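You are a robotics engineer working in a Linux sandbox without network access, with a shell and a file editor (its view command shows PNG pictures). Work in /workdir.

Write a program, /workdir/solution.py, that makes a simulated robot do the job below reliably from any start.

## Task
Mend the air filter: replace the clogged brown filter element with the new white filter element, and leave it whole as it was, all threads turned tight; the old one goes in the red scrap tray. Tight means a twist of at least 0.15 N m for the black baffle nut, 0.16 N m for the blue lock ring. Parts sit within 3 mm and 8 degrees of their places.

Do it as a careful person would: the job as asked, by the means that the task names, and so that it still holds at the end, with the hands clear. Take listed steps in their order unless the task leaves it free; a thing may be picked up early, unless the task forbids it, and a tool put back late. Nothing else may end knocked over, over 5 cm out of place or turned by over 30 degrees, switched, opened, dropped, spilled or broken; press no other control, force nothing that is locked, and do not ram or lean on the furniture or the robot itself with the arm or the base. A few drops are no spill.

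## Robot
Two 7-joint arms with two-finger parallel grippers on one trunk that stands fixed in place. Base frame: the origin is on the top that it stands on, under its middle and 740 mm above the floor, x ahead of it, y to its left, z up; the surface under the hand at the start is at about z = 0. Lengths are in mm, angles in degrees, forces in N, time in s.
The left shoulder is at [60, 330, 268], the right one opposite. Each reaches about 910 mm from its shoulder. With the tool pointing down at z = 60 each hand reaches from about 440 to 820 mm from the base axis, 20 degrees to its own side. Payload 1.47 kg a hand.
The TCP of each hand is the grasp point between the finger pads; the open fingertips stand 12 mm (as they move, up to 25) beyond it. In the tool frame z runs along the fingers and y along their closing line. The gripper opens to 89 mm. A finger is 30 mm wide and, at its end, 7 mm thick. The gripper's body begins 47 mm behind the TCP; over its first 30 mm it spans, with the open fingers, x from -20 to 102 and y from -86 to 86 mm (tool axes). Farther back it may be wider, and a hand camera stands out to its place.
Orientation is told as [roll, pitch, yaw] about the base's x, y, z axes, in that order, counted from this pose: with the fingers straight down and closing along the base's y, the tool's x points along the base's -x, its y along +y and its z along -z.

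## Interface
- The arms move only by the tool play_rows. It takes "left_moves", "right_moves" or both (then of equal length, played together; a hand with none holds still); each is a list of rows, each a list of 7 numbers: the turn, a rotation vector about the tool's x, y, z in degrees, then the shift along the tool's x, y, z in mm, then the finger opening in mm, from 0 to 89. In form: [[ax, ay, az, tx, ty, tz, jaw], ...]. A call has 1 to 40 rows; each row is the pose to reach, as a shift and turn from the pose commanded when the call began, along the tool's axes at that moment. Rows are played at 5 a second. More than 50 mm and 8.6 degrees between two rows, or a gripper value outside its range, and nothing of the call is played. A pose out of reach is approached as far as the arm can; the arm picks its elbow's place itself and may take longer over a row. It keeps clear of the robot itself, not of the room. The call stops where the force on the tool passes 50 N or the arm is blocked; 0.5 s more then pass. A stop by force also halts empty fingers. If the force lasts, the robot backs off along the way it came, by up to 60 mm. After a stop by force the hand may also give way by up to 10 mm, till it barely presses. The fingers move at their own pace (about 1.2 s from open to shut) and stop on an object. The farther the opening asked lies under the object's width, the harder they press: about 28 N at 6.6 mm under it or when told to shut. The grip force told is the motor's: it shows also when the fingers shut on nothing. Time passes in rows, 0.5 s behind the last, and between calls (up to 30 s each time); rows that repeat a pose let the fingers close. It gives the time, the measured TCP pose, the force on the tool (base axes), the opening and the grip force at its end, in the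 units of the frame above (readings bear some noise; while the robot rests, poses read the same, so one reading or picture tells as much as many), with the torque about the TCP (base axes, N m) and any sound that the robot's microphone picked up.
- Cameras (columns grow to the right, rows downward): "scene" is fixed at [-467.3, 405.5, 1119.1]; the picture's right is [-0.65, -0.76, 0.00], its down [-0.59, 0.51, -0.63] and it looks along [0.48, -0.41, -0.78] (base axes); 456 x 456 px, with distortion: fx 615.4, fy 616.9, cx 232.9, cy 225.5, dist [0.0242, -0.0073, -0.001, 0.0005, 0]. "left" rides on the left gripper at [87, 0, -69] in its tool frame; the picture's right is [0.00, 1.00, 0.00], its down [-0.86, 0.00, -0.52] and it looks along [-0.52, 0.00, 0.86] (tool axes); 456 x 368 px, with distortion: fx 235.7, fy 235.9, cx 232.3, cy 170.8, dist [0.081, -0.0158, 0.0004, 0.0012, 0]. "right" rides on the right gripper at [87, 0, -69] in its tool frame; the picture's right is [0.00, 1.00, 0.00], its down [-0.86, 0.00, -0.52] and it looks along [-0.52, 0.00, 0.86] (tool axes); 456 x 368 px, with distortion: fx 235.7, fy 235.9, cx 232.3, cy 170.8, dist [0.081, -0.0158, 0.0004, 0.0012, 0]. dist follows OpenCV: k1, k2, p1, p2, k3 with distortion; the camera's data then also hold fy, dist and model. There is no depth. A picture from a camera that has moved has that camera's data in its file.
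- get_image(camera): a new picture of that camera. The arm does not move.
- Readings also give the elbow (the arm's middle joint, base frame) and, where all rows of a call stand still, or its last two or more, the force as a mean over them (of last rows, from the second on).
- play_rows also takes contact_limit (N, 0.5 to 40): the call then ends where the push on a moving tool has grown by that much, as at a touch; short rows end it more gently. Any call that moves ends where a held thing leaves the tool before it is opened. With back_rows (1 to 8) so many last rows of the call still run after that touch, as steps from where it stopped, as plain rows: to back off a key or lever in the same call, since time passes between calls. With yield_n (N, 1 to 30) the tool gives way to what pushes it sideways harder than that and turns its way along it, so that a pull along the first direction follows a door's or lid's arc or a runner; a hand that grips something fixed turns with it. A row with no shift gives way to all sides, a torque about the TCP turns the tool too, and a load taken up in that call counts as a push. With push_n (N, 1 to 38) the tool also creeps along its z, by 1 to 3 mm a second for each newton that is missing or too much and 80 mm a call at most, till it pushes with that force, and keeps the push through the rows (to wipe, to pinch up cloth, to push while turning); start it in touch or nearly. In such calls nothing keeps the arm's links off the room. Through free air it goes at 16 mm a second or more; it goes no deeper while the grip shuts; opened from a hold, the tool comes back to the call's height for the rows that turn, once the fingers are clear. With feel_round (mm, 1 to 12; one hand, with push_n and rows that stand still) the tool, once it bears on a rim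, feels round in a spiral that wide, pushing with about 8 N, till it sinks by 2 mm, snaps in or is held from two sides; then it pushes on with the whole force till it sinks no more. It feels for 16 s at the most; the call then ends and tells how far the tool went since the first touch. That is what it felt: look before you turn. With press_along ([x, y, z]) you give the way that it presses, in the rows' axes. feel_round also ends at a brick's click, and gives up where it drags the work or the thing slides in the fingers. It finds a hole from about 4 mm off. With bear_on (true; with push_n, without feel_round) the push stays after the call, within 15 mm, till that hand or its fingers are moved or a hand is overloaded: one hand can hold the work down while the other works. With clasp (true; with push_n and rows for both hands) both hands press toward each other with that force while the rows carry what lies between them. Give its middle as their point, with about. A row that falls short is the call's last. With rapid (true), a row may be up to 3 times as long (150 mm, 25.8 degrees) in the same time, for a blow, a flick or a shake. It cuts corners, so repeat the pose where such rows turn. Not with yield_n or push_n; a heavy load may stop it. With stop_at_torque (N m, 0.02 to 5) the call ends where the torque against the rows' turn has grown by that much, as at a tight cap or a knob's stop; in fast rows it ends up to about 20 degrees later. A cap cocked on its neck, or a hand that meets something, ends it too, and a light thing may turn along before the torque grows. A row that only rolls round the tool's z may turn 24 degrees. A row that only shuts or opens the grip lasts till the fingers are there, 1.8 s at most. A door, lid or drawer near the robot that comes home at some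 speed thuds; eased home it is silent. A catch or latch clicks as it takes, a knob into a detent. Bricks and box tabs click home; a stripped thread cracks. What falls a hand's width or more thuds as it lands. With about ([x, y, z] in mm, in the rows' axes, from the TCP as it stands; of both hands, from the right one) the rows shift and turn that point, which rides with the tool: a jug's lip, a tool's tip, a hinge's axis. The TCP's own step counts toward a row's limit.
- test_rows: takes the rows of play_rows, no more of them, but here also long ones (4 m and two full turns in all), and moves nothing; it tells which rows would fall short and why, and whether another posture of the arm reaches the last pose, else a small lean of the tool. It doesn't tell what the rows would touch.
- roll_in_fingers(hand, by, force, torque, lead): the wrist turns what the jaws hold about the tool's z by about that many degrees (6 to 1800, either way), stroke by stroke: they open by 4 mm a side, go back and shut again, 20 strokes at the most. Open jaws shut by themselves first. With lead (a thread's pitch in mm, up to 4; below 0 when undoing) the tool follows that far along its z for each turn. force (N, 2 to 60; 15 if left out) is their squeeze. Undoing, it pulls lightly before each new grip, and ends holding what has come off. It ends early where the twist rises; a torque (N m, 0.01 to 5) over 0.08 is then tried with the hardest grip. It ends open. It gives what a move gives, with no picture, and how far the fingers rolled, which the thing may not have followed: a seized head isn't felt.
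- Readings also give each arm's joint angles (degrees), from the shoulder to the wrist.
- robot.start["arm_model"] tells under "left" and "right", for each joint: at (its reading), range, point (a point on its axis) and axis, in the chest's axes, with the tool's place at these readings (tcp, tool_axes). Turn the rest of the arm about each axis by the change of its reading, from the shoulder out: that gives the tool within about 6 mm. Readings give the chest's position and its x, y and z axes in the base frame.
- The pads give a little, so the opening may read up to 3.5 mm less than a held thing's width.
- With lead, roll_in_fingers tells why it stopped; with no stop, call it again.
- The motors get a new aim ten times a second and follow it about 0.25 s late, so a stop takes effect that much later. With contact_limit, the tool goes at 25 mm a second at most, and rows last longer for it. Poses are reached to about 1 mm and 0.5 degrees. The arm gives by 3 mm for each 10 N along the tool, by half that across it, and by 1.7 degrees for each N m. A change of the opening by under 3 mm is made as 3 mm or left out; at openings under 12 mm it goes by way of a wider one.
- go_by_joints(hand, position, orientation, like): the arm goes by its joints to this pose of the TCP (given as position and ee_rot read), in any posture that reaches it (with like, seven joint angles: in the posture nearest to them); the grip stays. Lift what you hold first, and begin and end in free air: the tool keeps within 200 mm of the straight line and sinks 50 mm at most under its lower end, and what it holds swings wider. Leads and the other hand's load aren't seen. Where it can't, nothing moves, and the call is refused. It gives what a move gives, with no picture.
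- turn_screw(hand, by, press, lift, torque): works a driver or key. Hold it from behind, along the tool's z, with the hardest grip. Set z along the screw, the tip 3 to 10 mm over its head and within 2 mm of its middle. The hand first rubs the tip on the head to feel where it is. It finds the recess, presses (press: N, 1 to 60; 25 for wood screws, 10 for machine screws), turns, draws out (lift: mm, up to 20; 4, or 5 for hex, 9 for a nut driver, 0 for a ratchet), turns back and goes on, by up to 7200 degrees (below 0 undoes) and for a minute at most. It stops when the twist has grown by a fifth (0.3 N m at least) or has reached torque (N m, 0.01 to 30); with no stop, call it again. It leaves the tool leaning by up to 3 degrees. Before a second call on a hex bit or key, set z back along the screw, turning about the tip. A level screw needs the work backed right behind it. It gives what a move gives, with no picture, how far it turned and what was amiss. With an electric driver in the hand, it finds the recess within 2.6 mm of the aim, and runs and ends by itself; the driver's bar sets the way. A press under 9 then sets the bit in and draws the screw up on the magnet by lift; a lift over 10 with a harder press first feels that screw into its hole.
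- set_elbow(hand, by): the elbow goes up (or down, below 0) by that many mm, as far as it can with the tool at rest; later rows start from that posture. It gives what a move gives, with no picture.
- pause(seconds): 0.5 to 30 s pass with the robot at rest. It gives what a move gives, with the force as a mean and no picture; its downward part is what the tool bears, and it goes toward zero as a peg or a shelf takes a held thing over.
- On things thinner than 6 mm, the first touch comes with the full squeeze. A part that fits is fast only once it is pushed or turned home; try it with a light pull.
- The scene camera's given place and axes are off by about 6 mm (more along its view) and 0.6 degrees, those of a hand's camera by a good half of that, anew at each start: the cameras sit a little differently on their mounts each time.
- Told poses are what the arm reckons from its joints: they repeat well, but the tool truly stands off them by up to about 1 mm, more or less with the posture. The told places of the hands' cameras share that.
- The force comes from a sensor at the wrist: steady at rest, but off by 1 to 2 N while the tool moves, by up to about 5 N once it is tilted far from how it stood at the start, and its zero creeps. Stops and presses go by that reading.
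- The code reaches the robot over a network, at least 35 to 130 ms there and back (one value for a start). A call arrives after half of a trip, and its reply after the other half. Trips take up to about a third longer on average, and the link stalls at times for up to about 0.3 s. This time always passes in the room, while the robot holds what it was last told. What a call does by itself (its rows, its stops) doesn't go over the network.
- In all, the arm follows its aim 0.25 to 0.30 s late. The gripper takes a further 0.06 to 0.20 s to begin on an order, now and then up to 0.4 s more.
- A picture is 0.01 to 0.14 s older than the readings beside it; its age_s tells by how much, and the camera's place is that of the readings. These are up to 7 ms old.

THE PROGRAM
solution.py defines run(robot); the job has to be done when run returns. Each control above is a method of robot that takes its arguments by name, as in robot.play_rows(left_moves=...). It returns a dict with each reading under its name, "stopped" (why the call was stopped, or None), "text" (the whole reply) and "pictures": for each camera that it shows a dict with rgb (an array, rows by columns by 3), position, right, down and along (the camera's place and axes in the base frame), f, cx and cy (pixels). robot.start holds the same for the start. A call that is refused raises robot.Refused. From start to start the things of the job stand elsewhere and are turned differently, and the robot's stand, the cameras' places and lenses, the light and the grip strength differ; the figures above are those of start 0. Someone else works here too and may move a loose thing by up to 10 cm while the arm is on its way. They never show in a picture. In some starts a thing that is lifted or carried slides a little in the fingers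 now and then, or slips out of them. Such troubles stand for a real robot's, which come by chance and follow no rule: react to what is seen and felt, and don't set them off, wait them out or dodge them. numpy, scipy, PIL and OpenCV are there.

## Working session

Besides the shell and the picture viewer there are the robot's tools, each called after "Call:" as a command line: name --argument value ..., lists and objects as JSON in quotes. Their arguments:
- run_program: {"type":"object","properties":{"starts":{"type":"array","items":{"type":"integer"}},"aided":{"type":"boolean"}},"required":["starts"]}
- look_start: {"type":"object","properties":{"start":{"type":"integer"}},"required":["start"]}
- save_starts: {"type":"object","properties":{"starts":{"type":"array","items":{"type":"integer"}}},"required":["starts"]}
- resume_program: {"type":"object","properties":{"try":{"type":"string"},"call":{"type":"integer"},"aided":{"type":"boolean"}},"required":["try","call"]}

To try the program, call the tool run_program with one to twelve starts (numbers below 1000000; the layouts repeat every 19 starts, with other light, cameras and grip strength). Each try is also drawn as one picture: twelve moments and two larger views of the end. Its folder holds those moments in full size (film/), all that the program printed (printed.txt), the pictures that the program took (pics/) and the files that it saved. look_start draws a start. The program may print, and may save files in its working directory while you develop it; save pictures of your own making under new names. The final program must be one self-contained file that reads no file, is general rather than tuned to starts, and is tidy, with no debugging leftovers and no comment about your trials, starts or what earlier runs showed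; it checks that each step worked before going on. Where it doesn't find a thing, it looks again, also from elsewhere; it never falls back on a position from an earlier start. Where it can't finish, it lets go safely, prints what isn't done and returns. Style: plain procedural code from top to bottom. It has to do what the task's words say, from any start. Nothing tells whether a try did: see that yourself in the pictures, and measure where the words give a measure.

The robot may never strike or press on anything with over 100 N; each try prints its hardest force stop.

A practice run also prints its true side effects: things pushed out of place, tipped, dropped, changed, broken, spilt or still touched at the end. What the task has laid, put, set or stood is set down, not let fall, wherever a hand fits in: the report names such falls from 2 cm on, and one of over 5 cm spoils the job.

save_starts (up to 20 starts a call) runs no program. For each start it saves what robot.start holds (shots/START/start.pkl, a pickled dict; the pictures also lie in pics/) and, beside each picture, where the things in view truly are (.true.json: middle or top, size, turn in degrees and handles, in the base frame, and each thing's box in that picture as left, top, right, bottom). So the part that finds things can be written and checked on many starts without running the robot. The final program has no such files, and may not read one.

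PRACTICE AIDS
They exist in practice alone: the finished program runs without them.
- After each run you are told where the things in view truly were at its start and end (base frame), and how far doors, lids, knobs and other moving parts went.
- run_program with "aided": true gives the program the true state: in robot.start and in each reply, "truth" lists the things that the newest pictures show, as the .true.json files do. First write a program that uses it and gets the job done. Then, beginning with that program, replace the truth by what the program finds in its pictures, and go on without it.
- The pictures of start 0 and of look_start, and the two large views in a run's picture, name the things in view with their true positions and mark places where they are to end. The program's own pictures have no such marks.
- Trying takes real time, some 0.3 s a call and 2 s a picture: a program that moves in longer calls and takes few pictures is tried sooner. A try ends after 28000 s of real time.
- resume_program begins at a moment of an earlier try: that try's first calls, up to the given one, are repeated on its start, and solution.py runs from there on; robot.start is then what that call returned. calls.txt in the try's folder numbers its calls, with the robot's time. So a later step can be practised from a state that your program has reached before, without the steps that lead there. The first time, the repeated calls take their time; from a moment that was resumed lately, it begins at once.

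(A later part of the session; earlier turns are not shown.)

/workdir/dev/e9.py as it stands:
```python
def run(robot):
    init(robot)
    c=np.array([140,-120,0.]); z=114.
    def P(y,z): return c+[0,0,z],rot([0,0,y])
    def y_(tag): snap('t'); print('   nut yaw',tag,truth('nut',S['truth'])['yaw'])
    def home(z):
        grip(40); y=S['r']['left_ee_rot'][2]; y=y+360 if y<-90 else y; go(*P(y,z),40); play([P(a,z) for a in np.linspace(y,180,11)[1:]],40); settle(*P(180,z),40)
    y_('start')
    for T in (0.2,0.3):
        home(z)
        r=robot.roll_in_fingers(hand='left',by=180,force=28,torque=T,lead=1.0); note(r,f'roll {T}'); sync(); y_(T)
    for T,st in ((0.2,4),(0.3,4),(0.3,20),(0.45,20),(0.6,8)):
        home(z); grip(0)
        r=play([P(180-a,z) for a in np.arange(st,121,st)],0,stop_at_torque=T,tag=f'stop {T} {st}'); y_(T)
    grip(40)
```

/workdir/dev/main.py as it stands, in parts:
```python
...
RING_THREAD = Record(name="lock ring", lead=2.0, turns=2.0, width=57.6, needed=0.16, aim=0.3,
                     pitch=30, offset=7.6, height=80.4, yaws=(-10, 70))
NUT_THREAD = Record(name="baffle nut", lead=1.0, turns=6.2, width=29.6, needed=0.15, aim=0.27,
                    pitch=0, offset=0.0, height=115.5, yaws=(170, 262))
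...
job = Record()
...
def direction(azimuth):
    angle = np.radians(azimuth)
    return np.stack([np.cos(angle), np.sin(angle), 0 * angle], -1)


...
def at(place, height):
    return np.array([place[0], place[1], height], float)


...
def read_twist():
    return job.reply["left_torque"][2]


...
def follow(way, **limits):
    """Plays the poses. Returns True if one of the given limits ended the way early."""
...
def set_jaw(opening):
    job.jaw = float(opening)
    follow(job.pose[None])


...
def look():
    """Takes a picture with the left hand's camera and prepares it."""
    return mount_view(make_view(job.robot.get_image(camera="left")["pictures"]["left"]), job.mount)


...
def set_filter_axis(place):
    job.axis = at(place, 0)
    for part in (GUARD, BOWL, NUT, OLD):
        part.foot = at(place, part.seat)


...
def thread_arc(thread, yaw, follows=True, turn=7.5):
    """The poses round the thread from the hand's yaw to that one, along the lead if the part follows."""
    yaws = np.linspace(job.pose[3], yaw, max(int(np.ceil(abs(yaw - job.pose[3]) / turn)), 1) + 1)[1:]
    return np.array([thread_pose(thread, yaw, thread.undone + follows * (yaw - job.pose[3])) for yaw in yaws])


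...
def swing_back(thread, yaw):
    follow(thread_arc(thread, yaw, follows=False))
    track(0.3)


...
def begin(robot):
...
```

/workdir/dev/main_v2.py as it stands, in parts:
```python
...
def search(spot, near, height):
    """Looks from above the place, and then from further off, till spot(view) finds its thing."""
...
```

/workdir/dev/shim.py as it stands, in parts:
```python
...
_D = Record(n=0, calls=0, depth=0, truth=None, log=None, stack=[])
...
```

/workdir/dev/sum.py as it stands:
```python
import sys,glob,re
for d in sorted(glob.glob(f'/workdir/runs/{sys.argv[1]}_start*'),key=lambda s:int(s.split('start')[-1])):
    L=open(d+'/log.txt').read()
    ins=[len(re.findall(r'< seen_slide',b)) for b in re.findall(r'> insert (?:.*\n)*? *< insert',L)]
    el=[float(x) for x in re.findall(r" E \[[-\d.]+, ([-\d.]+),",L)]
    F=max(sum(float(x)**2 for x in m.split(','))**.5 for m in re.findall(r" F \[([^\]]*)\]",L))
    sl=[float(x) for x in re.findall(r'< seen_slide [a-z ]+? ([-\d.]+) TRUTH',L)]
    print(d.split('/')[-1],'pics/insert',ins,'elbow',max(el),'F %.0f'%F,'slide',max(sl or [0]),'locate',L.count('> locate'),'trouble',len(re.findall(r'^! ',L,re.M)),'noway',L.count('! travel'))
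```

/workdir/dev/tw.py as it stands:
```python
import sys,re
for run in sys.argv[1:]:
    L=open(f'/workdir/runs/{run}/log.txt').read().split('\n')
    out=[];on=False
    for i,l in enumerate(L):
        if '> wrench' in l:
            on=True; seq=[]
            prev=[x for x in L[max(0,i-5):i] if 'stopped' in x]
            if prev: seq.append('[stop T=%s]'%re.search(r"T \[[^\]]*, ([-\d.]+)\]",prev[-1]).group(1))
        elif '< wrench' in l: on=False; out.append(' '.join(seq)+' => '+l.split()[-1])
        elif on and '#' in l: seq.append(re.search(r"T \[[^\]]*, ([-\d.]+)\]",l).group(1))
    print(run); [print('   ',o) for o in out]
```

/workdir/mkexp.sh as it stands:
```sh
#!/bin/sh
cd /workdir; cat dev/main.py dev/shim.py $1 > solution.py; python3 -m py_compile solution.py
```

Call:
run_program --starts '[62,63,64,65,66,67,68,69,70,71,72,73]' --aided true

```text
start 62: the program ran to its end; ended at 1008 s after 521 calls; force stops 0; side effects: none; picture: runs/045_start62/film.png
truly, at the start (base frame, mm): new white filter element middle [102.0, -40.0, 18.0], turned -137.0 degrees; clear filter bowl middle [140.0, -170.0, 95.0], turned -90.0 degrees; grey bowl guard middle [140.0, -170.0, 90.0], turned -90.0 degrees; black baffle nut middle [140.0, -170.0, 95.0], turned -90.0 degrees; blue lock ring middle [140.0, -170.0, 61.0], turned -90.0 degrees; clogged brown filter element middle [140.0, -170.0, 70.0], turned -90.0 degrees; scrap top [288.0, -123.0, 4.0], turned 88.0 degrees; leaflet middle [479.0, -188.0, 133.0], turned -95.0 degrees; red scrap tray middle [288.0, -123.0, 18.0], turned 88.0 degrees
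truly, at the end (base frame, mm): new white filter element middle [140.0, -171.0, 70.0], turned -63.0 degrees; clear filter bowl middle [140.0, -170.0, 95.0], turned -89.0 degrees; grey bowl guard middle [139.0, -170.0, 90.0], turned -90.0 degrees; black baffle nut middle [140.0, -170.0, 95.0], turned 13.0 degrees; blue lock ring middle [140.0, -170.0, 61.0], turned -37.0 degrees; clogged brown filter element middle [289.0, -123.0, 22.0], turned -90.0 degrees; scrap top [288.0, -123.0, 4.0], turned 88.0 degrees; red scrap tray middle [288.0, -123.0, 18.0], turned 88.0 degrees; leaflet middle [479.0, -188.0, 133.0], turned -95.0 degrees
The baffle nut is tight at 0.33 N m.
The lock ring is tight at 0.81 N m.
The filter is mended.

start 63: the program ran to its end; ended at 1144 s after 591 calls; force stops 0; side effects: none; picture: runs/045_start63/film.png
truly, at the start (base frame, mm): new white filter element middle [180.0, 49.0, 18.0], turned 54.0 degrees; clear filter bowl middle [190.0, -70.0, 95.0], turned -90.0 degrees; grey bowl guard middle [190.0, -70.0, 90.0], turned -90.0 degrees; black baffle nut middle [190.0, -70.0, 95.0], turned -90.0 degrees; blue lock ring middle [190.0, -70.0, 61.0], turned -90.0 degrees; clogged brown filter element middle [190.0, -70.0, 70.0], turned -90.0 degrees; scrap top [339.0, 263.0, 4.0], turned -94.0 degrees; leaflet middle [453.0, -180.0, 133.0], turned -77.0 degrees; red scrap tray middle [339.0, 263.0, 18.0], turned -94.0 degrees
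truly, at the end (base frame, mm): new white filter element middle [190.0, -71.0, 70.0], turned 54.0 degrees; clear filter bowl middle [190.0, -70.0, 95.0], turned -90.0 degrees; grey bowl guard middle [190.0, -71.0, 90.0], turned -90.0 degrees; black baffle nut middle [190.0, -70.0, 95.0], turned 4.0 degrees; blue lock ring middle [190.0, -70.0, 61.0], turned -46.0 degrees; clogged brown filter element middle [339.0, 264.0, 22.0], turned -90.0 degrees; leaflet middle [453.0, -180.0, 133.0], turned -77.0 degrees; red scrap tray middle [339.0, 263.0, 18.0], turned -94.0 degrees
The baffle nut is tight at 0.27 N m.
The lock ring is tight at 0.43 N m.
The filter is mended.

start 64: the program ran to its end; ended at 1117 s after 608 calls; force stops 0; side effects: none; picture: runs/045_start64/film.png
truly, at the start (base frame, mm): new white filter element middle [174.0, -289.0, 18.0], turned -33.0 degrees; clear filter bowl middle [140.0, -170.0, 95.0], turned -90.0 degrees; grey bowl guard middle [140.0, -170.0, 90.0], turned -90.0 degrees; black baffle nut middle [140.0, -170.0, 95.0], turned -90.0 degrees; blue lock ring middle [140.0, -170.0, 61.0], turned -90.0 degrees; clogged brown filter element middle [140.0, -170.0, 70.0], turned -90.0 degrees; scrap top [212.0, 109.0, 4.0], turned -132.0 degrees; leaflet middle [396.0, -236.0, 133.0], turned -90.0 degrees; red scrap tray middle [212.0, 109.0, 18.0], turned -132.0 degrees
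truly, at the end (base frame, mm): new white filter element middle [140.0, -171.0, 70.0], turned -48.0 degrees; clear filter bowl middle [140.0, -170.0, 95.0], turned -90.0 degrees; grey bowl guard middle [140.0, -171.0, 90.0], turned -90.0 degrees; black baffle nut middle [140.0, -170.0, 95.0], turned 23.0 degrees; blue lock ring middle [140.0, -170.0, 61.0], turned -45.0 degrees; clogged brown filter element middle [214.0, 109.0, 22.0], turned -90.0 degrees; scrap top [212.0, 109.0, 4.0], turned -132.0 degrees; leaflet middle [396.0, -236.0, 133.0], turned -90.0 degrees; red scrap tray middle [212.0, 109.0, 18.0], turned -132.0 degrees
The baffle nut is tight at 0.24 N m.
The lock ring is tight at 0.37 N m.
The filter is mended.

start 65: the program ran to its end; ended at 1125 s after 610 calls; force stops 0; side effects: none; picture: runs/045_start65/film.png
truly, at the start (base frame, mm): new white filter element middle [137.0, -54.0, 18.0], turned -65.0 degrees; clear filter bowl middle [140.0, -220.0, 95.0], turned -90.0 degrees; grey bowl guard middle [140.0, -220.0, 90.0], turned -90.0 degrees; black baffle nut middle [140.0, -220.0, 95.0], turned -90.0 degrees; blue lock ring middle [140.0, -220.0, 61.0], turned -90.0 degrees; scrap top [244.0, 218.0, 4.0], turned -134.0 degrees; leaflet middle [392.0, -267.0, 133.0], turned -79.0 degrees
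truly, at the end (base frame, mm): new white filter element middle [140.0, -221.0, 70.0], turned -21.0 degrees; clear filter bowl middle [140.0, -220.0, 95.0], turned -90.0 degrees; grey bowl guard middle [141.0, -220.0, 90.0], turned -90.0 degrees; black baffle nut middle [140.0, -220.0, 95.0], turned 19.0 degrees; blue lock ring middle [140.0, -220.0, 61.0], turned -46.0 degrees; clogged brown filter element middle [246.0, 218.0, 22.0], turned -91.0 degrees; scrap top [244.0, 218.0, 4.0], turned -134.0 degrees; leaflet middle [392.0, -267.0, 133.0], turned -79.0 degrees
The baffle nut is tight at 0.30 N m.
The lock ring is tight at 0.40 N m.
The filter is mended.

start 66: the program ran to its end; ended at 980 s after 529 calls; force stops 0; side effects: none; picture: runs/045_start66/film.png
truly, at the start (base frame, mm): new white filter element middle [235.0, 55.0, 18.0], turned -58.0 degrees; clear filter bowl middle [190.0, -220.0, 95.0], turned -90.0 degrees; grey bowl guard middle [190.0, -220.0, 90.0], turned -90.0 degrees; black baffle nut middle [190.0, -220.0, 95.0], turned -90.0 degrees; blue lock ring middle [190.0, -220.0, 61.0], turned -90.0 degrees; scrap top [264.0, 210.0, 4.0], turned -75.0 degrees; leaflet middle [450.0, -301.0, 133.0], turned -94.0 degrees
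truly, at the end (base frame, mm): new white filter element middle [189.0, -220.0, 70.0], turned -58.0 degrees; clear filter bowl middle [189.0, -220.0, 95.0], turned -89.0 degrees; grey bowl guard middle [189.0, -220.0, 90.0], turned -90.0 degrees; black baffle nut middle [190.0, -220.0, 95.0], turned 12.0 degrees; blue lock ring middle [190.0, -220.0, 61.0], turned -38.0 degrees; clogged brown filter element middle [267.0, 211.0, 22.0], turned -90.0 degrees; scrap top [264.0, 210.0, 4.0], turned -75.0 degrees; leaflet middle [450.0, -301.0, 133.0], turned -94.0 degrees
The baffle nut is tight at 0.36 N m.
The lock ring is tight at 0.30 N m.
The filter is mended.

start 67: the program ran to its end; ended at 1053 s after 537 calls; force stops 0; side effects: none; picture: runs/045_start67/film.png
truly, at the start (base frame, mm): new white filter element middle [288.0, -147.0, 18.0], turned 170.0 degrees; clear filter bowl middle [190.0, -170.0, 95.0], turned -90.0 degrees; grey bowl guard middle [190.0, -170.0, 90.0], turned -90.0 degrees; black baffle nut middle [190.0, -170.0, 95.0], turned -90.0 degrees; blue lock ring middle [190.0, -170.0, 61.0], turned -90.0 degrees; scrap top [349.0, 218.0, 4.0], turned -97.0 degrees; leaflet middle [460.0, -203.0, 133.0], turned -98.0 degrees
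truly, at the end (base frame, mm): new white filter element middle [189.0, -170.0, 70.0], turned -161.0 degrees; clear filter bowl middle [189.0, -170.0, 95.0], turned -90.0 degrees; grey bowl guard middle [190.0, -169.0, 90.0], turned -89.0 degrees; black baffle nut middle [190.0, -170.0, 95.0], turned 17.0 degrees; blue lock ring middle [190.0, -170.0, 61.0], turned -41.0 degrees; leaflet middle [460.0, -203.0, 133.0], turned -98.0 degrees
The baffle nut is tight at 0.28 N m.
The lock ring is tight at 0.54 N m.
The filter is mended.

start 68: the program ran to its end; ended at 1055 s after 549 calls; force stops 0; side effects: none; picture: runs/045_start68/film.png
truly, at the start (base frame, mm): new white filter element middle [374.0, 116.0, 18.0], turned 0.0 degrees; clear filter bowl middle [190.0, -170.0, 95.0], turned -90.0 degrees; grey bowl guard middle [190.0, -170.0, 90.0], turned -90.0 degrees; black baffle nut middle [190.0, -170.0, 95.0], turned -90.0 degrees; blue lock ring middle [190.0, -170.0, 61.0], turned -90.0 degrees; scrap top [156.0, 73.0, 4.0], turned 47.0 degrees; leaflet middle [499.0, -178.0, 133.0], turned -97.0 degrees
truly, at the end (base frame, mm): new white filter element middle [189.0, -171.0, 70.0], turned 0.0 degrees; clear filter bowl middle [190.0, -170.0, 95.0], turned -90.0 degrees; grey bowl guard middle [190.0, -171.0, 90.0], turned -90.0 degrees; black baffle nut middle [190.0, -170.0, 95.0], turned 9.0 degrees; blue lock ring middle [190.0, -170.0, 61.0], turned -44.0 degrees; clogged brown filter element middle [157.0, 73.0, 22.0], turned -90.0 degrees; scrap top [156.0, 73.0, 4.0], turned 47.0 degrees; red scrap tray middle [156.0, 73.0, 18.0], turned 47.0 degrees; leaflet middle [499.0, -178.0, 133.0], turned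 -97.0 degrees
The baffle nut is tight at 0.30 N m.
The lock ring is tight at 0.29 N m.
The filter is mended.

start 69: the program ran to its end; ended at 1068 s after 541 calls; force stops 0; side effects: none; picture: runs/045_start69/film.png
truly, at the start (base frame, mm): new white filter element middle [177.0, -54.0, 18.0], turned -115.0 degrees; clear filter bowl middle [190.0, -170.0, 95.0], turned -90.0 degrees; grey bowl guard middle [190.0, -170.0, 90.0], turned -90.0 degrees; black baffle nut middle [190.0, -170.0, 95.0], turned -90.0 degrees; blue lock ring middle [190.0, -170.0, 61.0], turned -90.0 degrees; scrap top [427.0, 127.0, 4.0], turned -132.0 degrees; leaflet middle [496.0, -306.0, 133.0], turned -73.0 degrees; red scrap tray middle [427.0, 127.0, 18.0], turned -132.0 degrees
truly, at the end (base frame, mm): new white filter element middle [190.0, -171.0, 70.0], turned -130.0 degrees; clear filter bowl middle [190.0, -170.0, 95.0], turned -89.0 degrees; grey bowl guard middle [189.0, -171.0, 90.0], turned -89.0 degrees; black baffle nut middle [190.0, -170.0, 95.0], turned 9.0 degrees; blue lock ring middle [190.0, -170.0, 61.0], turned -43.0 degrees; leaflet middle [496.0, -306.0, 133.0], turned -73.0 degrees; red scrap tray middle [427.0, 127.0, 18.0], turned -132.0 degrees
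The baffle nut is tight at 0.29 N m.
The lock ring is tight at 0.48 N m.
The filter is mended.

start 70: the program ran to its end; ended at 1024 s after 550 calls; force stops 0; side effects: none; picture: runs/045_start70/film.png
truly, at the start (base frame, mm): new white filter element middle [264.0, -67.0, 18.0], turned 43.0 degrees; clear filter bowl middle [190.0, -170.0, 95.0], turned -90.0 degrees; grey bowl guard middle [190.0, -170.0, 90.0], turned -90.0 degrees; black baffle nut middle [190.0, -170.0, 95.0], turned -90.0 degrees; blue lock ring middle [190.0, -170.0, 61.0], turned -90.0 degrees; clogged brown filter element middle [190.0, -170.0, 70.0], turned -90.0 degrees; scrap top [195.0, 94.0, 4.0], turned -11.0 degrees; leaflet middle [453.0, -212.0, 133.0], turned -100.0 degrees; red scrap tray middle [195.0, 94.0, 18.0], turned -11.0 degrees
truly, at the end (base frame, mm): new white filter element middle [189.0, -171.0, 70.0], turned 43.0 degrees; clear filter bowl middle [190.0, -170.0, 95.0], turned -89.0 degrees; grey bowl guard middle [189.0, -170.0, 90.0], turned -88.0 degrees; black baffle nut middle [190.0, -170.0, 95.0], turned 16.0 degrees; blue lock ring middle [190.0, -170.0, 61.0], turned -40.0 degrees; clogged brown filter element middle [196.0, 95.0, 22.0], turned -90.0 degrees; scrap top [195.0, 94.0, 4.0], turned -11.0 degrees; leaflet middle [453.0, -212.0, 133.0], turned -100.0 degrees; red scrap tray middle [195.0, 94.0, 18.0], turned -11.0 degrees
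The baffle nut is tight at 0.33 N m.
The lock ring is tight at 0.40 N m.
The filter is mended.

start 71: the program ran to its end; ended at 1051 s after 542 calls; force stops 0; side effects: none; picture: runs/045_start71/film.png
truly, at the start (base frame, mm): new white filter element middle [268.0, -11.0, 18.0], turned 74.0 degrees; clear filter bowl middle [140.0, -170.0, 95.0], turned -90.0 degrees; grey bowl guard middle [140.0, -170.0, 90.0], turned -90.0 degrees; black baffle nut middle [140.0, -170.0, 95.0], turned -90.0 degrees; blue lock ring middle [140.0, -170.0, 61.0], turned -90.0 degrees; scrap top [335.0, 234.0, 4.0], turned -101.0 degrees; leaflet middle [410.0, -290.0, 133.0], turned -70.0 degrees; red scrap tray middle [335.0, 234.0, 18.0], turned -101.0 degrees
truly, at the end (base frame, mm): new white filter element middle [140.0, -171.0, 70.0], turned 74.0 degrees; clear filter bowl middle [140.0, -170.0, 95.0], turned -90.0 degrees; grey bowl guard middle [140.0, -170.0, 90.0], turned -89.0 degrees; black baffle nut middle [140.0, -170.0, 95.0], turned 11.0 degrees; blue lock ring middle [140.0, -170.0, 61.0], turned -45.0 degrees; clogged brown filter element middle [336.0, 235.0, 22.0], turned -90.0 degrees; leaflet middle [410.0, -290.0, 133.0], turned -70.0 degrees
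The baffle nut is tight at 0.27 N m.
The lock ring is tight at 0.57 N m.
The filter is mended.

start 72: the program ran to its end; ended at 1060 s after 543 calls; force stops 0; side effects: none; picture: runs/045_start72/film.png
truly, at the start (base frame, mm): new white filter element middle [269.0, 11.0, 18.0], turned 89.0 degrees; clear filter bowl middle [190.0, -220.0, 95.0], turned -90.0 degrees; grey bowl guard middle [190.0, -220.0, 90.0], turned -90.0 degrees; black baffle nut middle [190.0, -220.0, 95.0], turned -90.0 degrees; blue lock ring middle [190.0, -220.0, 61.0], turned -90.0 degrees; clogged brown filter element middle [190.0, -220.0, 70.0], turned -90.0 degrees; scrap top [411.0, 148.0, 4.0], turned -120.0 degrees; leaflet middle [486.0, -172.0, 133.0], turned -92.0 degrees; red scrap tray middle [411.0, 148.0, 18.0], turned -120.0 degrees
truly, at the end (base frame, mm): new white filter element middle [189.0, -220.0, 70.0], turned 88.0 degrees; clear filter bowl middle [190.0, -221.0, 95.0], turned -90.0 degrees; grey bowl guard middle [190.0, -221.0, 90.0], turned -90.0 degrees; black baffle nut middle [190.0, -220.0, 95.0], turned 10.0 degrees; blue lock ring middle [190.0, -220.0, 61.0], turned -44.0 degrees; leaflet middle [486.0, -172.0, 133.0], turned -92.0 degrees
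The baffle nut is tight at 0.28 N m.
The lock ring is tight at 0.33 N m.
The filter is mended.

start 73: the program ran to its end; ended at 1094 s after 565 calls; force stops 0; side effects: none; picture: runs/045_start73/film.png
truly, at the start (base frame, mm): new white filter element middle [331.0, -57.0, 18.0], turned 66.0 degrees; clear filter bowl middle [190.0, -220.0, 95.0], turned -90.0 degrees; grey bowl guard middle [190.0, -220.0, 90.0], turned -90.0 degrees; black baffle nut middle [190.0, -220.0, 95.0], turned -90.0 degrees; blue lock ring middle [190.0, -220.0, 61.0], turned -90.0 degrees; scrap top [497.0, 78.0, 4.0], turned -141.0 degrees; leaflet middle [506.0, -260.0, 133.0], turned -96.0 degrees; red scrap tray middle [497.0, 78.0, 18.0], turned -141.0 degrees
truly, at the end (base frame, mm): new white filter element middle [189.0, -220.0, 70.0], turned 66.0 degrees; clear filter bowl middle [190.0, -220.0, 95.0], turned -90.0 degrees; grey bowl guard middle [189.0, -220.0, 90.0], turned -89.0 degrees; black baffle nut middle [190.0, -220.0, 95.0], turned 16.0 degrees; blue lock ring middle [190.0, -220.0, 61.0], turned -45.0 degrees; clogged brown filter element middle [497.0, 78.0, 22.0], turned -99.0 degrees; scrap top [497.0, 78.0, 4.0], turned -141.0 degrees; leaflet middle [506.0, -260.0, 133.0], turned -96.0 degrees
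The baffle nut is tight at 0.22 N m.
The lock ring is tight at 0.41 N m.
The filter is mended.
```

```bash
cd /workdir && python3 dev/sum.py 045; python3 dev/tw.py 045_start62 045_start73 045_start64; grep -n -A3 "> wrench" runs/045_start62/log.txt | cut -c1-170; cat > dev/e21.py <<'EOF'
def _run(robot):
    begin(robot); job.axis=np.array([139.7,-169.6,0]); 
    p=job.pose; th=RING_THREAD if p[4]>10 else NUT_THREAD
    job.pose[3]=job.pose[3]%360; job.axis=at(job.pose[:3]-th.offset*direction(job.pose[3]),0); set_filter_axis(job.axis); job.jaw=th.width+11
    th.undone=0
    def tr(tag):
        look(); t=[t for t in _D.truth if ('ring' if th is RING_THREAD else 'nut') in t['name']][0]; print(tag,t['yaw'],t['foot_top_z'])
    tr('start')
    set_jaw(0); out=[]
    for pose in thread_arc(th,job.pose[3]-30,follows=False,turn=1.0):
        follow(np.array([pose]*3)); out.append(round(read_twist(),2))
        if 'crack' in job.reply['text']: out.append('CRACK')
    print(job.reply['left_grasp_force'],out); tr('after')
    set_jaw(th.width+11)
    if th is NUT_THREAD:
        r=robot.roll_in_fingers(hand='left',by=200,force=60,torque=3.0,lead=1.0); print(r['text'][-500:]); job.reply=r; tr('rolled')
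EOF
./mkexp.sh dev/e21.py
```

```text
045_start62 pics/insert [3, 3, 3, 3] elbow 342.0 F 5 slide 0.42 locate 0 trouble 0 noway 0
045_start63 pics/insert [3, 3, 3, 3] elbow 427.1 F 6 slide 0.43 locate 0 trouble 0 noway 0
045_start64 pics/insert [5, 4, 4, 3] elbow 344.2 F 7 slide 2.19 locate 0 trouble 0 noway 0
045_start65 pics/insert [3, 3, 3, 3] elbow 342.1 F 5 slide 0.49 locate 0 trouble 0 noway 0
045_start66 pics/insert [3, 3, 3, 3] elbow 339.9 F 6 slide 1.06 locate 0 trouble 0 noway 0
045_start67 pics/insert [3, 3, 3, 3] elbow 339.0 F 7 slide 0.67 locate 0 trouble 0 noway 0
045_start68 pics/insert [3, 3, 3, 3] elbow 358.0 F 5 slide 1.0 locate 0 trouble 0 noway 0
045_start69 pics/insert [3, 3, 3, 3] elbow 342.1 F 7 slide 0.93 locate 0 trouble 0 noway 0
045_start70 pics/insert [3, 3, 3, 3] elbow 348.0 F 5 slide 0.61 locate 0 trouble 0 noway 0
045_start71 pics/insert [3, 3, 3, 3] elbow 360.1 F 5 slide 0.47 locate 0 trouble 0 noway 0
045_start72 pics/insert [4, 3, 3, 3] elbow 342.8 F 6 slide 1.34 locate 0 trouble 0 noway 0
045_start73 pics/insert [3, 3, 3, 3] elbow 348.2 F 5 slide 1.64 locate 0 trouble 0 noway 0
045_start62
    [stop T=-0.18] 0.01 0.15 0.16 0.2 0.33 -0.01 -0.01 => 0.33
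    [stop T=-0.2] -0.03 0.24 0.2 0.23 0.77 -0.05 -0.04 => 0.81
045_start73
    [stop T=-0.1] 0.07 0.21 0.11 0.14 0.13 0.17 0.11 0.13 0.06 0.06 0.01 0.05 -0.01 0.11 0.2 0.22 0.23 0.18 0.14 0.19 0.17 0.17 0.17 0.1 0.11 0.09 0.07 0.07 0.05 0.14 0.09 0.11 0.17 0.14 0.13 0.14 0.15 0.11 0.21 0.22 0.15 0.12 0.09 0.08 0.13 0.11 0.06 0.01 0.01 => 0.22
    [stop T=-0.11] 0.21 0.25 0.4 -0.03 -0.02 => 0.41
045_start64
    [stop T=-0.18] 0.09 0.11 0.14 0.16 0.16 0.04 0.07 0.0 0.01 0.07 0.13 0.25 0.19 0.24 0.19 0.17 0.18 0.19 0.11 0.16 0.1 0.1 0.05 0.03 0.08 0.09 0.14 0.11 0.1 0.16 0.13 0.15 0.16 0.14 0.19 0.17 0.24 0.14 0.09 0.18 0.15 0.13 0.1 0.03 0.01 0.0 0.1 0.01 0.01 => 0.24
    [stop T=-0.09] -0.05 0.34 -0.04 -0.03 => 0.37
580:  > wrench baffle nut
581-    #410 play 1 t 799.5 [140.1, -169.3, 115.5] [-0.1, 0.0, -97.5] F [-0.3, 0.2, 0.0] T [0.04, 0.03, 0.01] w 29.5 27.2 E [98.1, 209.3, 537.0] 
582-    #411 play 3 t 800.7 [140.1, -169.3, 115.5] [-0.2, 0.0, -99.3] F [-0.5, -0.6, -0.6] T [-0.03, -0.26, 0.15] w 29.5 27.5 E [99.0, 209.0, 537.1] 
583-    #412 play 3 t 801.9 [140.1, -169.3, 115.5] [-0.2, 0.0, -101.5] F [-0.2, -0.2, -0.4] T [0.06, -0.19, 0.16] w 29.5 27.5 E [99.0, 209.0, 537.1] 
--
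736:  > wrench lock ring
737-    #510 play 1 t 994.3 [142.5, -162.3, 80.6] [-0.3, 29.8, 70.3] F [0.6, 0.1, -0.4] T [-0.03, 0.06, -0.03] w 56.9 21.8 E [114.9, 229.9, 542.9] 
738-    #511 play 3 t 995.5 [142.7, -162.3, 80.6] [-0.3, 29.8, 68.6] F [0.3, -0.5, -0.2] T [-0.01, 0.08, 0.24] w 56.9 22.4 E [116.9, 231.0, 543.0] 
739-    #512 play 3 t 996.7 [142.9, -162.4, 80.6] [-0.2, 29.8, 67.1] F [0.1, -0.3, -0.4] T [-0.04, 0.06, 0.2] w 56.9 21.4 E [118.0, 231.1, 542.9] 
```

```bash
cd /workdir && python3 - <<'EOF'
import re
L=open('runs/045_start63/log.txt').read().split('\n')
idx=[i for i,l in enumerate(L) if (m:=re.search(r" E \[[-\d.]+, ([-\d.]+),",l)) and float(m.group(1))>365]
print(idx)
for i in range(idx[0]-8,idx[0]+8): print(re.sub(' +',' ',L[i])[:170])
EOF
grep -n "^51[0-9] " runs/045_start62/calls.txt | head -3
```

```text
[0, 1]
> stand_down
 > back_off
 #588 play 2 t 1140.2 [192.3, -62.8, 198.1] [-0.1, 30.0, 70.1] F [0.1, -0.9, 0.5] T [0.15, -0.01, -0.06] w 68.3 0.0 E [-39.9, 331.9, 548.1] 
 > travel [192.14 -62.85 260. 75. 0. ]
 #589 go_b 0 t 1141.6 [192.7, -62.5, 229.5] [0.0, 15.0, 72.6] F [0.2, -0.6, 0.4] T [0.11, 0.02, -0.02] w 68.3 0.1 E [-34.0, 331.0, 551.0] 
 #590 go_b 0 t 1142.8 [192.1, -63.1, 244.4] [0.1, 7.7, 73.9] F [0.2, -0.9, 0.2] T [0.14, 0.02, -0.01] w 68.3 0.0 E [-12.0, 327.9, 557.0] 
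 #591 go_b 0 t 1144.1 [191.8, -62.7, 259.9] [0.1, 0.1, 75.0] F [-0.1, -0.8, -0.2] T [0.12, -0.02, -0.02] w 68.3 0.0 E [34.0, 329.1, 565.0] 

#1 play 0 t 3.4 [355.3, 164.2, 386.5] [0.0, 0.0, 0.0] F [-0.1, -0.1, -0.1] T [0.0, -0.01, 0.0] w 88.8 0.1 E [32.0, 427.1, 548.0] 
#2 go_b 0 t 9.5 [355.2, 164.3, 386.5] [0.0, 0.0, 0.0] F [0.1, -0.1, 0.0] T [0.01, 0.02, 0.0] w 88.8 0.0 E [32.0, 427.1, 548.0] 
> survey
 > travel [ 300. -130. 380. 0. 30.]
 #3 go_b 0 t 11.6 [351.5, 146.0, 386.0] [0.1, 1.7, -0.1] F [-0.3, -0.1, 0.4] T [0.01, -0.06, 0.01] w 88.8 0.1 E [-15.2, 333.1, 556.0] 
 #4 go_b 0 t 12.5 [348.7, 127.5, 385.9] [0.0, 3.6, -0.1] F [-0.1, 0.1, 0.1] T [-0.02, -0.03, 0.0] w 88.8 0.0 E [-1.9, 330.1, 559.0] 
 #5 go_b 0 t 13.7 [341.5, 90.5, 384.9] [0.0, 7.3, -0.1] F [-0.2, -0.1, 0.2] T [0.0, -0.03, 0.01] w 88.8 0.0 E [32.1, 335.0, 563.9] 
 #6 go_b 0 t 15.1 [327.5, 16.3, 383.3] [0.0, 14.8, 0.0] F [-0.4, -0.1, 0.0] T [0.0, -0.06, 0.01] w 88.8 0.0 E [87.9, 306.0, 563.1] 
510:510 994.3 s play_rows
511:511 995.5 s play_rows
512:512 996.7 s play_rows
```

Call:
resume_program --try "045_start62" --call 516 --aided true

```text
start 62: the program ran to its end; ended at 1041 s after 34 calls; force stops 0; side effects: none; picture: runs/046_start62/film.png
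truly, at the start (base frame, mm): new white filter element middle [102.0, -40.0, 18.0], turned -137.0 degrees; clear filter bowl middle [140.0, -170.0, 95.0], turned -90.0 degrees; grey bowl guard middle [140.0, -170.0, 90.0], turned -90.0 degrees; black baffle nut middle [140.0, -170.0, 95.0], turned -90.0 degrees; blue lock ring middle [140.0, -170.0, 61.0], turned -90.0 degrees; clogged brown filter element middle [140.0, -170.0, 70.0], turned -90.0 degrees; scrap top [288.0, -123.0, 4.0], turned 88.0 degrees; leaflet middle [479.0, -188.0, 133.0], turned -95.0 degrees; red scrap tray middle [288.0, -123.0, 18.0], turned 88.0 degrees
truly, at the end (base frame, mm): new white filter element middle [140.0, -171.0, 70.0], turned -63.0 degrees; clear filter bowl middle [140.0, -170.0, 95.0], turned -89.0 degrees; grey bowl guard middle [139.0, -170.0, 90.0], turned -90.0 degrees; black baffle nut middle [140.0, -170.0, 95.0], turned 13.0 degrees; blue lock ring middle [140.0, -170.0, 61.0], turned -37.0 degrees; clogged brown filter element middle [289.0, -123.0, 22.0], turned -90.0 degrees; scrap top [288.0, -123.0, 4.0], turned 88.0 degrees; red scrap tray middle [288.0, -123.0, 18.0], turned 88.0 degrees; leaflet middle [479.0, -188.0, 133.0], turned -95.0 degrees
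start -37.0 [53.0, 69.0]
26.3 [0.34, 0.35, 0.31, 0.32, 0.38, 0.56, 0.81, 0.82, 0.94, 0.95, 0.89, 0.89, 0.89, 0.79, 0.77, 0.73, 0.56, 0.58, 0.57, 0.53, 0.48, 0.56, 0.55, 0.4, 0.32, 0.39, 0.41, 0.46, 0.69, 0.79]
after -37.0 [53.0, 69.0]
```

```bash
cd /workdir && python3 - <<'EOF'
import re,glob
rows=[]
for d in sorted(glob.glob('runs/04[345]_start*')):
    L=open(d+'/log.txt').read()
    m=re.search(r'> wrench baffle nut\n((?:.*\n)*?) *< wrench',L)
    if not m: continue
    T=[float(x) for x in re.findall(r"T \[[^\]]*, ([-\d.]+)\]",m.group(1))]
    w=re.findall(r" w ([\d.]+) ([\d.]+)",m.group(1))
    tw=re.search(r'nut is tight at ([\d.]+)',open(d+'/printed.txt').read())
    rows.append((float(w[1][1]),float(w[1][0]),len(T),tw and tw.group(1),d[5:]))
for r in sorted(rows): print(r)
EOF
grep -l roll_in_fingers dev/*.py
```

```text
(14.1, 29.7, 49, '0.27', '045_start63')
(16.9, 29.5, 24, '0.29', '045_start69')
(19.5, 29.6, 22, '0.30', '043_start53')
(19.7, 29.6, 24, '0.30', '045_start68')
(19.9, 30.0, 49, '0.22', '045_start73')
(20.1, 30.0, 49, '0.26', '043_start59')
(20.3, 29.6, 11, '0.28', '044_start5')
(20.3, 29.7, 10, '0.28', '043_start51')
(20.9, 29.6, 21, '0.33', '045_start70')
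(21.5, 29.5, 14, '0.36', '044_start13')
(21.8, 29.9, 49, '0.24', '045_start64')
(21.9, 29.6, 24, '0.33', '044_start14')
(22.0, 29.6, 24, '0.28', '045_start72')
(22.1, 29.9, 19, '0.28', '045_start67')
(22.2, 29.7, 26, '0.28', '044_start11')
(24.3, 29.7, 22, '0.29', '043_start50')
(24.4, 29.6, 5, '0.28', '043_start56')
(24.5, 29.9, 20, '0.30', '043_start57')
(26.6, 29.6, 21, '0.29', '043_start61')
(26.7, 29.6, 5, '0.28', '043_start58')
(27.1, 29.6, 6, '0.29', '044_start12')
(27.2, 29.2, 7, '0.33', '043_start55')
(27.2, 29.6, 10, '0.36', '045_start66')
(27.3, 29.6, 11, '0.31', '043_start54')
(27.3, 30.0, 18, '0.30', '045_start65')
(27.4, 29.6, 7, '0.27', '045_start71')
(27.5, 29.5, 7, '0.33', '045_start62')
(27.6, 29.6, 22, '0.32', '043_start60')
(27.8, 30.1, 13, '0.27', '043_start52')
dev/e21.py
dev/e5.py
dev/e9.py
```

```bash
cd /workdir && for r in 045_start73 045_start63; do n=$(grep -n "> wrench baffle" runs/$r/log.txt | head -1 | cut -d: -f1); sed -n "$((n-4)),+26p" runs/$r/log.txt | sed 's/  */ /g' | cut -d' ' -f2,7-26 | cut -c1-130; done; grep -B2 -A6 roll_in_fingers dev/e9.py | cut -c1-200 | head -30
```

```text
#408 [190.8, -219.3, 115.4] [0.0, 0.2, -98.3] F [0.5, 0.7, 0.2] T [-0.09, 0.13, -0.01] w 30.0 20.2 E [106.9, 165.0,
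#409 [190.9, -219.5, 115.3] [0.0, 0.0, -125.4] F [1.1, 0.2, 0.0] T [-0.09, 0.07, -0.1] w 29.2 15.9 E [113.9, 167.1,
#410 [190.8, -219.5, 115.3] [0.0, 0.0, -124.9] F [0.7, 0.4, -0.1] T [-0.06, 0.12, 0.0] w 40.4 0.1 E [113.9, 167.1,
#411 [190.4, -219.5, 115.2] [0.0, 0.0, -97.4] F [0.5, 0.4, -0.1] T [-0.05, 0.12, 0.0] w 40.4 0.0 E [106.0, 164.9,
>
#412 [190.8, -219.5, 115.3] [0.0, 0.0, -97.8] F [3.3, -1.5, -0.1] T [-0.05, 0.22, 0.07] w 29.5 19.7 E [107.0, 165.0,
#413 [190.8, -219.1, 115.3] [0.1, 0.0, -99.5] F [3.5, -0.7, 0.0] T [-0.07, 0.16, 0.21] w 30.0 19.9 E [107.1, 166.1,
#414 [190.7, -218.6, 115.2] [0.1, 0.0, -101.3] F [3.7, 0.0, -0.2] T [-0.03, 0.25, 0.11] w 30.0 20.4 E [107.1, 166.1,
#415 [190.8, -218.3, 115.2] [0.2, 0.2, -103.2] F [3.4, 1.5, -0.1] T [-0.03, 0.16, 0.14] w 30.0 19.7 E [108.2, 165.9,
#416 [190.8, -218.2, 115.2] [0.3, 0.3, -105.4] F [3.4, 1.2, 0.0] T [-0.03, -0.04, 0.13] w 30.0 20.3 E [108.2, 165.9,
#417 [191.0, -218.2, 115.3] [0.0, 0.0, -107.4] F [3.6, -0.1, -0.1] T [-0.03, 0.06, 0.17] w 30.0 20.0 E [109.1, 167.1,
#418 [190.9, -218.4, 115.4] [0.2, 0.1, -109.2] F [3.4, 0.7, 0.0] T [-0.03, -0.01, 0.11] w 30.0 20.3 E [109.1, 167.1,
#419 [190.8, -218.6, 115.5] [0.3, 0.2, -111.5] F [3.9, -0.2, -0.2] T [-0.04, 0.02, 0.13] w 29.5 20.1 E [110.1, 167.1,
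#420 [190.8, -218.9, 115.6] [0.3, 0.3, -113.4] F [4.5, 0.6, -0.1] T [0.03, 0.18, 0.06] w 29.5 20.1 E [110.1, 167.1,
#421 [190.8, -219.0, 115.6] [0.2, -0.1, -115.5] F [4.0, -1.4, -0.1] T [-0.04, 0.04, 0.06] w 29.5 20.0 E [111.1, 166.8,
#422 [191.0, -218.6, 115.7] [0.3, -0.1, -117.4] F [3.8, -0.4, -0.2] T [-0.09, 0.08, 0.01] w 29.5 19.6 E [112.3, 168.2,
#423 [190.9, -218.9, 116.0] [0.2, 0.0, -119.6] F [3.6, 0.6, -0.1] T [-0.06, 0.07, 0.05] w 29.5 18.9 E [112.0, 167.2,
#424 [190.8, -219.0, 116.1] [0.1, -0.1, -121.6] F [4.0, -0.1, 0.0] T [-0.06, 0.12, -0.01] w 29.5 15.6 E [112.9, 168.0,
#425 [190.8, -218.9, 116.1] [0.2, -0.1, -123.4] F [3.8, -0.4, 0.0] T [-0.05, 0.04, 0.11] w 29.5 15.6 E [112.9, 168.0,
#426 [190.9, -218.9, 116.1] [0.3, -0.2, -125.3] F [4.0, -0.3, 0.0] T [-0.12, -0.03, 0.2] w 29.2 15.6 E [113.9, 168.0,
#427 [190.9, -218.9, 116.2] [0.2, -0.2, -127.4] F [3.5, 0.2, 0.0] T [-0.17, -0.01, 0.22] w 29.2 15.9 E [115.1, 169.0,
#428 [190.9, -218.9, 116.3] [0.2, 0.3, -129.1] F [3.2, 1.1, 0.0] T [-0.04, 0.07, 0.23] w 29.2 16.6 E [115.0, 168.2,
#429 [191.1, -218.8, 116.3] [0.2, 0.2, -131.5] F [3.7, 0.2, 0.1] T [0.07, 0.16, 0.18] w 29.5 16.6 E [115.0, 168.2,
#430 [191.0, -219.1, 116.2] [-0.1, 0.2, -133.2] F [3.4, 0.8, -0.1] T [-0.18, -0.05, 0.14] w 29.5 16.9 E [116.1, 167.1,
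#431 [190.6, -219.4, 116.3] [0.1, 0.2, -135.2] F [3.6, -0.3, 0.1] T [-0.13, 0.07, 0.19] w 29.5 17.1 E [117.0, 168.1,
#432 [190.4, -219.7, 116.5] [0.2, 0.0, -137.3] F [4.3, -0.9, -0.3] T [-0.15, 0.01, 0.17] w 29.5 17.8 E [117.0, 168.1,
#433 [190.1, -219.9, 116.6] [0.3, 0.0, -139.2] F [4.0, -1.6, -0.4] T [-0.13, 0.06, 0.17] w 30.0 18.2 E [117.0, 169.0,
#427 [189.9, -70.1, 116.0] [0.1, 0.1, -98.1] F [2.5, -1.2, 0.5] T [0.07, -0.04, -0.03] w 29.9 17.2 E [78.1, 279.0,
#428 [189.5, -70.2, 115.4] [0.1, -0.2, -167.6] F [0.8, -0.5, 0.8] T [0.09, 0.0, -0.26] w 29.7 13.4 E [78.1, 279.0,
#429 [189.5, -70.2, 115.4] [0.1, -0.2, -167.0] F [0.2, -0.7, 0.1] T [0.1, 0.03, -0.03] w 40.7 0.0 E [78.1, 279.0,
#430 [189.0, -70.0, 115.2] [0.1, -0.2, -97.3] F [0.1, -0.8, 0.4] T [0.12, 0.01, -0.01] w 40.7 0.0 E [78.1, 279.0,
>
#431 [189.7, -70.2, 115.5] [-0.1, -0.1, -97.6] F [0.1, 0.1, 0.8] T [0.04, -0.06, 0.0] w 29.7 13.9 E [79.0, 278.1,
#432 [189.7, -70.1, 115.5] [-0.1, -0.1, -99.4] F [-0.3, -0.3, 0.7] T [0.11, -0.04, 0.13] w 29.7 14.1 E [79.0, 278.1,
#433 [189.7, -70.1, 115.4] [-0.1, -0.1, -101.2] F [-0.4, -0.3, 0.5] T [0.1, -0.01, 0.19] w 29.7 14.1 E [79.0, 278.1,
#434 [189.7, -70.0, 115.4] [-0.1, -0.1, -103.5] F [-0.2, -0.2, 0.8] T [0.12, 0.0, 0.17] w 29.7 14.3 E [78.0, 279.0,
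#435 [189.7, -69.9, 115.4] [0.0, -0.1, -105.3] F [-0.8, -1.0, 0.4] T [0.06, -0.16, 0.11] w 29.7 14.7 E [78.0, 279.0,
#436 [189.7, -69.9, 115.4] [0.0, -0.1, -107.5] F [0.5, -1.5, 0.1] T [0.14, -0.02, 0.18] w 29.7 14.8 E [78.0, 279.0,
#437 [189.8, -69.8, 115.4] [-0.1, -0.1, -109.5] F [0.0, -0.4, 0.6] T [0.1, -0.02, 0.09] w 29.9 15.2 E [78.0, 279.0,
#438 [189.8, -69.8, 115.4] [-0.1, -0.1, -111.3] F [-0.3, -1.0, 0.5] T [0.09, -0.05, 0.17] w 29.9 14.9 E [78.0, 279.0,
#439 [189.8, -69.8, 115.4] [-0.1, -0.1, -113.3] F [0.0, -0.8, 0.7] T [0.08, -0.05, 0.1] w 29.9 15.5 E [78.0, 279.0,
#440 [189.8, -69.7, 115.4] [0.0, -0.1, -115.6] F [-0.1, -1.1, 0.3] T [0.17, 0.01, 0.14] w 29.9 15.9 E [78.0, 279.0,
#441 [189.9, -69.7, 115.4] [-0.1, -0.1, -117.5] F [0.1, -1.2, 0.3] T [0.1, 0.0, 0.1] w 29.9 14.9 E [78.0, 279.0,
#442 [190.0, -69.7, 115.4] [0.0, -0.1, -119.4] F [-0.6, 0.8, 1.5] T [0.07, -0.06, 0.05] w 29.9 15.2 E [78.0, 279.0,
#443 [190.0, -69.7, 115.4] [0.0, -0.1, -121.5] F [0.0, -0.8, 0.1] T [0.12, -0.02, 0.12] w 29.7 14.8 E [78.0, 279.0,
#444 [190.1, -69.7, 115.4] [0.0, -0.1, -123.3] F [0.4, -0.7, 0.6] T [0.13, 0.04, 0.11] w 29.7 14.9 E [78.0, 279.0,
#445 [189.8, -70.1, 115.4] [0.1, 0.0, -125.4] F [1.8, -0.2, 0.6] T [0.06, -0.09, 0.02] w 29.7 14.5 E [78.0, 278.0,
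#446 [189.7, -70.2, 115.4] [0.1, 0.0, -127.5] F [0.1, -2.0, 0.5] T [0.01, -0.09, -0.02] w 29.7 14.6 E [78.0, 279.1,
#447 [189.9, -69.9, 115.5] [0.0, 0.0, -129.6] F [-0.3, -0.5, 0.6] T [0.08, -0.06, 0.04] w 29.7 14.3 E [77.9, 277.8,
#448 [190.0, -69.9, 115.6] [0.0, 0.0, -131.5] F [1.1, -1.3, 0.2] T [0.18, 0.03, 0.04] w 29.7 13.0 E [77.9, 279.0,
#449 [190.1, -69.8, 115.7] [-0.1, 0.0, -133.4] F [0.7, -1.6, 0.2] T [0.12, 0.05, 0.1] w 29.7 13.5 E [77.9, 279.0,
#450 [190.2, -69.7, 115.7] [0.0, 0.0, -135.5] F [0.0, -0.3, 0.3] T [0.05, -0.1, 0.2] w 29.2 13.8 E [77.9, 279.0,
#451 [190.0, -69.9, 115.8] [0.0, 0.1, -137.2] F [1.1, 1.8, 0.2] T [0.13, -0.09, 0.14] w 29.2 13.6 E [77.9, 279.0,
#452 [190.0, -70.0, 115.8] [0.0, 0.1, -139.3] F [-0.5, 0.6, 0.4] T [0.09, -0.1, 0.16] w 29.2 13.6 E [77.9, 279.0,
    for T in (0.2,0.3):
        home(z)
        r=robot.roll_in_fingers(hand='left',by=180,force=28,torque=T,lead=1.0); note(r,f'roll {T}'); sync(); y_(T)
    for T,st in ((0.2,4),(0.3,4),(0.3,20),(0.45,20),(0.6,8)):
        home(z); grip(0)
        r=play([P(180-a,z) for a in np.arange(st,121,st)],0,stop_at_torque=T,tag=f'stop {T} {st}'); y_(T)
    grip(40)
```

```bash
cd /workdir && grep -h "baffle\|bowl\|element" runs/045_start63/log.txt | head -0; grep -oE " w [0-9.]+ [0-9.]+" runs/045_start63/log.txt | awk '$3>5{printf "%s/%s ",$2,$3}' | cut -c1-1500; echo; cat > dev/e22.py <<'EOF'
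def _run(robot):
    begin(robot); th=NUT_THREAD
    job.pose[3]=job.pose[3]%360; job.axis=at(job.pose[:3],0); set_filter_axis(job.axis); job.jaw=th.width+11
    th.undone=0
    def tr(tag):
        look(); t=[t for t in _D.truth if 'nut' in t['name']][0]; print(tag,t['yaw'],t['foot_top_z'])
    tr('start')
    for jaw in (22.1,22.1,16,16,12.5,0,0,22.1):
        set_jaw(jaw); f=job.reply['left_grasp_force'],job.reply['left_gripper_width']; out=[]
        for pose in thread_arc(th,job.pose[3]-16,follows=False,turn=2.0):
            follow(np.array([pose]*3)); out.append(round(read_twist(),2))
        print(jaw,f,job.reply['left_grasp_force'],out,end=' '); tr('after')
        set_jaw(th.width+11); swing_back(th,262)
EOF
./mkexp.sh dev/e22.py
```

```text
57.3/15.4 57.3/15.6 58.0/17.7 58.0/17.4 57.3/13.3 56.8/13.7 58.0/17.7 58.0/17.0 57.5/15.3 57.5/15.7 57.5/16.0 57.5/16.4 57.5/18.3 57.5/18.0 57.3/15.7 57.3/13.9 58.0/16.7 58.0/16.2 56.8/13.7 56.8/13.5 44.9/16.2 44.9/16.6 44.9/17.0 44.9/16.3 44.9/16.7 44.9/16.3 44.9/17.2 38.0/14.4 38.0/13.5 38.0/13.8 38.0/14.1 38.0/13.6 38.0/13.9 38.0/13.3 38.0/13.6 38.0/14.0 38.0/14.0 29.7/13.8 29.7/13.7 29.7/16.2 29.7/16.2 29.7/14.9 29.7/15.5 29.9/17.2 29.9/17.2 29.7/13.6 29.7/14.0 29.9/17.4 29.9/17.7 29.7/13.8 29.7/14.3 29.7/16.9 29.7/16.8 29.7/15.7 29.7/16.5 29.7/15.4 29.7/15.7 29.9/16.7 29.9/16.7 29.2/13.6 29.2/13.7 29.9/17.5 29.9/17.3 29.7/13.8 29.2/13.5 29.9/17.3 29.9/17.9 29.7/13.9 29.7/14.2 29.9/17.1 29.9/16.6 29.7/16.1 29.7/16.0 29.7/16.2 29.7/16.1 29.7/15.5 29.7/15.9 29.7/13.5 29.7/13.2 29.9/16.7 29.9/16.5 29.7/13.7 29.7/13.3 29.9/17.7 29.9/17.9 29.2/13.9 29.2/13.6 29.9/17.5 29.9/16.9 29.9/17.3 29.9/17.5 29.9/17.3 29.9/17.0 29.9/16.9 29.9/17.3 29.9/16.7 29.9/16.9 24.8/13.8 24.8/13.5 24.8/14.0 24.8/13.6 24.8/13.8 24.8/14.2 24.8/13.9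 24.8/13.8 24.8/13.8 24.8/13.6 24.8/13.6 24.8/14.0 24.8/13.8 24.8/13.3 24.8/14.0 24.8/13.8 24.8/13.1 24.8/14.0 29.9/16.6 29.9/16.3 29.9/16.7 29.9/16.5 29.9/16.9 29.9/17.1 29.9/16.7 29.9/15.9 29.9/16.9 29.9/16.5 29.7/17.9 29.7/17.8 29.7/15.2 29.7/15.7 29.7/15.9 29.7/15.7 29.9/16.6 29.9/16.8 29.7/13.9 29.7/13.8 29.9/17.1 29.9/16.8 29.7/14.2 29.7/13.6 29.9/17.1 29.9/17.2 29.2/13.6 29.2/13.2 29.7/16.4 29.7/17.0 29.7/15.6 29.7/16.1 29.7/13.9 29.7/14.3 29.9/16.6 
```

Call:
resume_program --try "045_start63" --call 430 --aided true

```text
start 63: the program ran to its end; ended at 974 s after 97 calls; force stops 0; side effects: none; picture: runs/047_start63/film.png
truly, at the start (base frame, mm): new white filter element middle [180.0, 49.0, 18.0], turned 54.0 degrees; clear filter bowl middle [190.0, -70.0, 95.0], turned -90.0 degrees; grey bowl guard middle [190.0, -70.0, 90.0], turned -90.0 degrees; black baffle nut middle [190.0, -70.0, 95.0], turned -90.0 degrees; blue lock ring middle [190.0, -70.0, 61.0], turned -90.0 degrees; clogged brown filter element middle [190.0, -70.0, 70.0], turned -90.0 degrees; scrap top [339.0, 263.0, 4.0], turned -94.0 degrees; leaflet middle [453.0, -180.0, 133.0], turned -77.0 degrees; red scrap tray middle [339.0, 263.0, 18.0], turned -94.0 degrees
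truly, at the end (base frame, mm): new white filter element middle [190.0, -71.0, 70.0], turned 54.0 degrees; clear filter bowl middle [440.0, 140.0, 43.0], turned -90.0 degrees; grey bowl guard middle [305.0, 95.0, 29.0], turned -60.0 degrees; black baffle nut middle [190.0, -70.0, 95.0], turned -1.0 degrees; blue lock ring middle [306.0, 95.0, 8.0], turned -13.0 degrees; clogged brown filter element middle [339.0, 264.0, 22.0], turned -90.0 degrees; scrap top [339.0, 263.0, 4.0], turned -94.0 degrees; leaflet middle [453.0, -180.0, 133.0], turned -77.0 degrees; red scrap tray middle [339.0, 263.0, 18.0], turned -94.0 degrees
start 12.0 [88.0, 102.0]
22.1 (13.6, 29.7) 15.1 [0.13, 0.08, 0.12, 0.15, 0.11, 0.17, 0.15, 0.08] after 11.0 [88.0, 102.0]
22.1 (14.2, 29.7) 15.4 [0.14, 0.1, 0.2, 0.13, 0.15, 0.19, 0.15, 0.12] after 9.0 [88.0, 102.0]
16 (22.6, 29.7) 23.2 [0.21, 0.19, 0.3, 0.18, 0.25, 0.22, 0.27, 0.28] after 3.0 [88.0, 102.0]
16 (22.6, 29.2) 22.6 [0.09, 0.1, 0.12, 0.39, 0.2, 0.25, 0.21, 0.22] after 2.0 [88.0, 102.0]
12.5 (23.4, 29.7) 23.2 [-0.01, 0.15, 0.23, 0.19, 0.26, 0.2, 0.18, 0.27] after 1.0 [88.0, 102.0]
0 (22.5, 29.7) 22.7 [0.12, 0.15, 0.11, 0.22, 0.28, 0.24, 0.3, 0.24] after 0.0 [88.0, 102.0]
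0 (22.7, 29.7) 22.7 [-0.02, 0.11, 0.15, 0.2, 0.12, 0.29, 0.22, 0.24] after 0.0 [88.0, 102.0]
22.1 (17.0, 29.7) 13.5 [0.03, 0.04, 0.1, 0.12, 0.16, 0.22, 0.08, 0.16] after -1.0 [88.0, 102.0]
```

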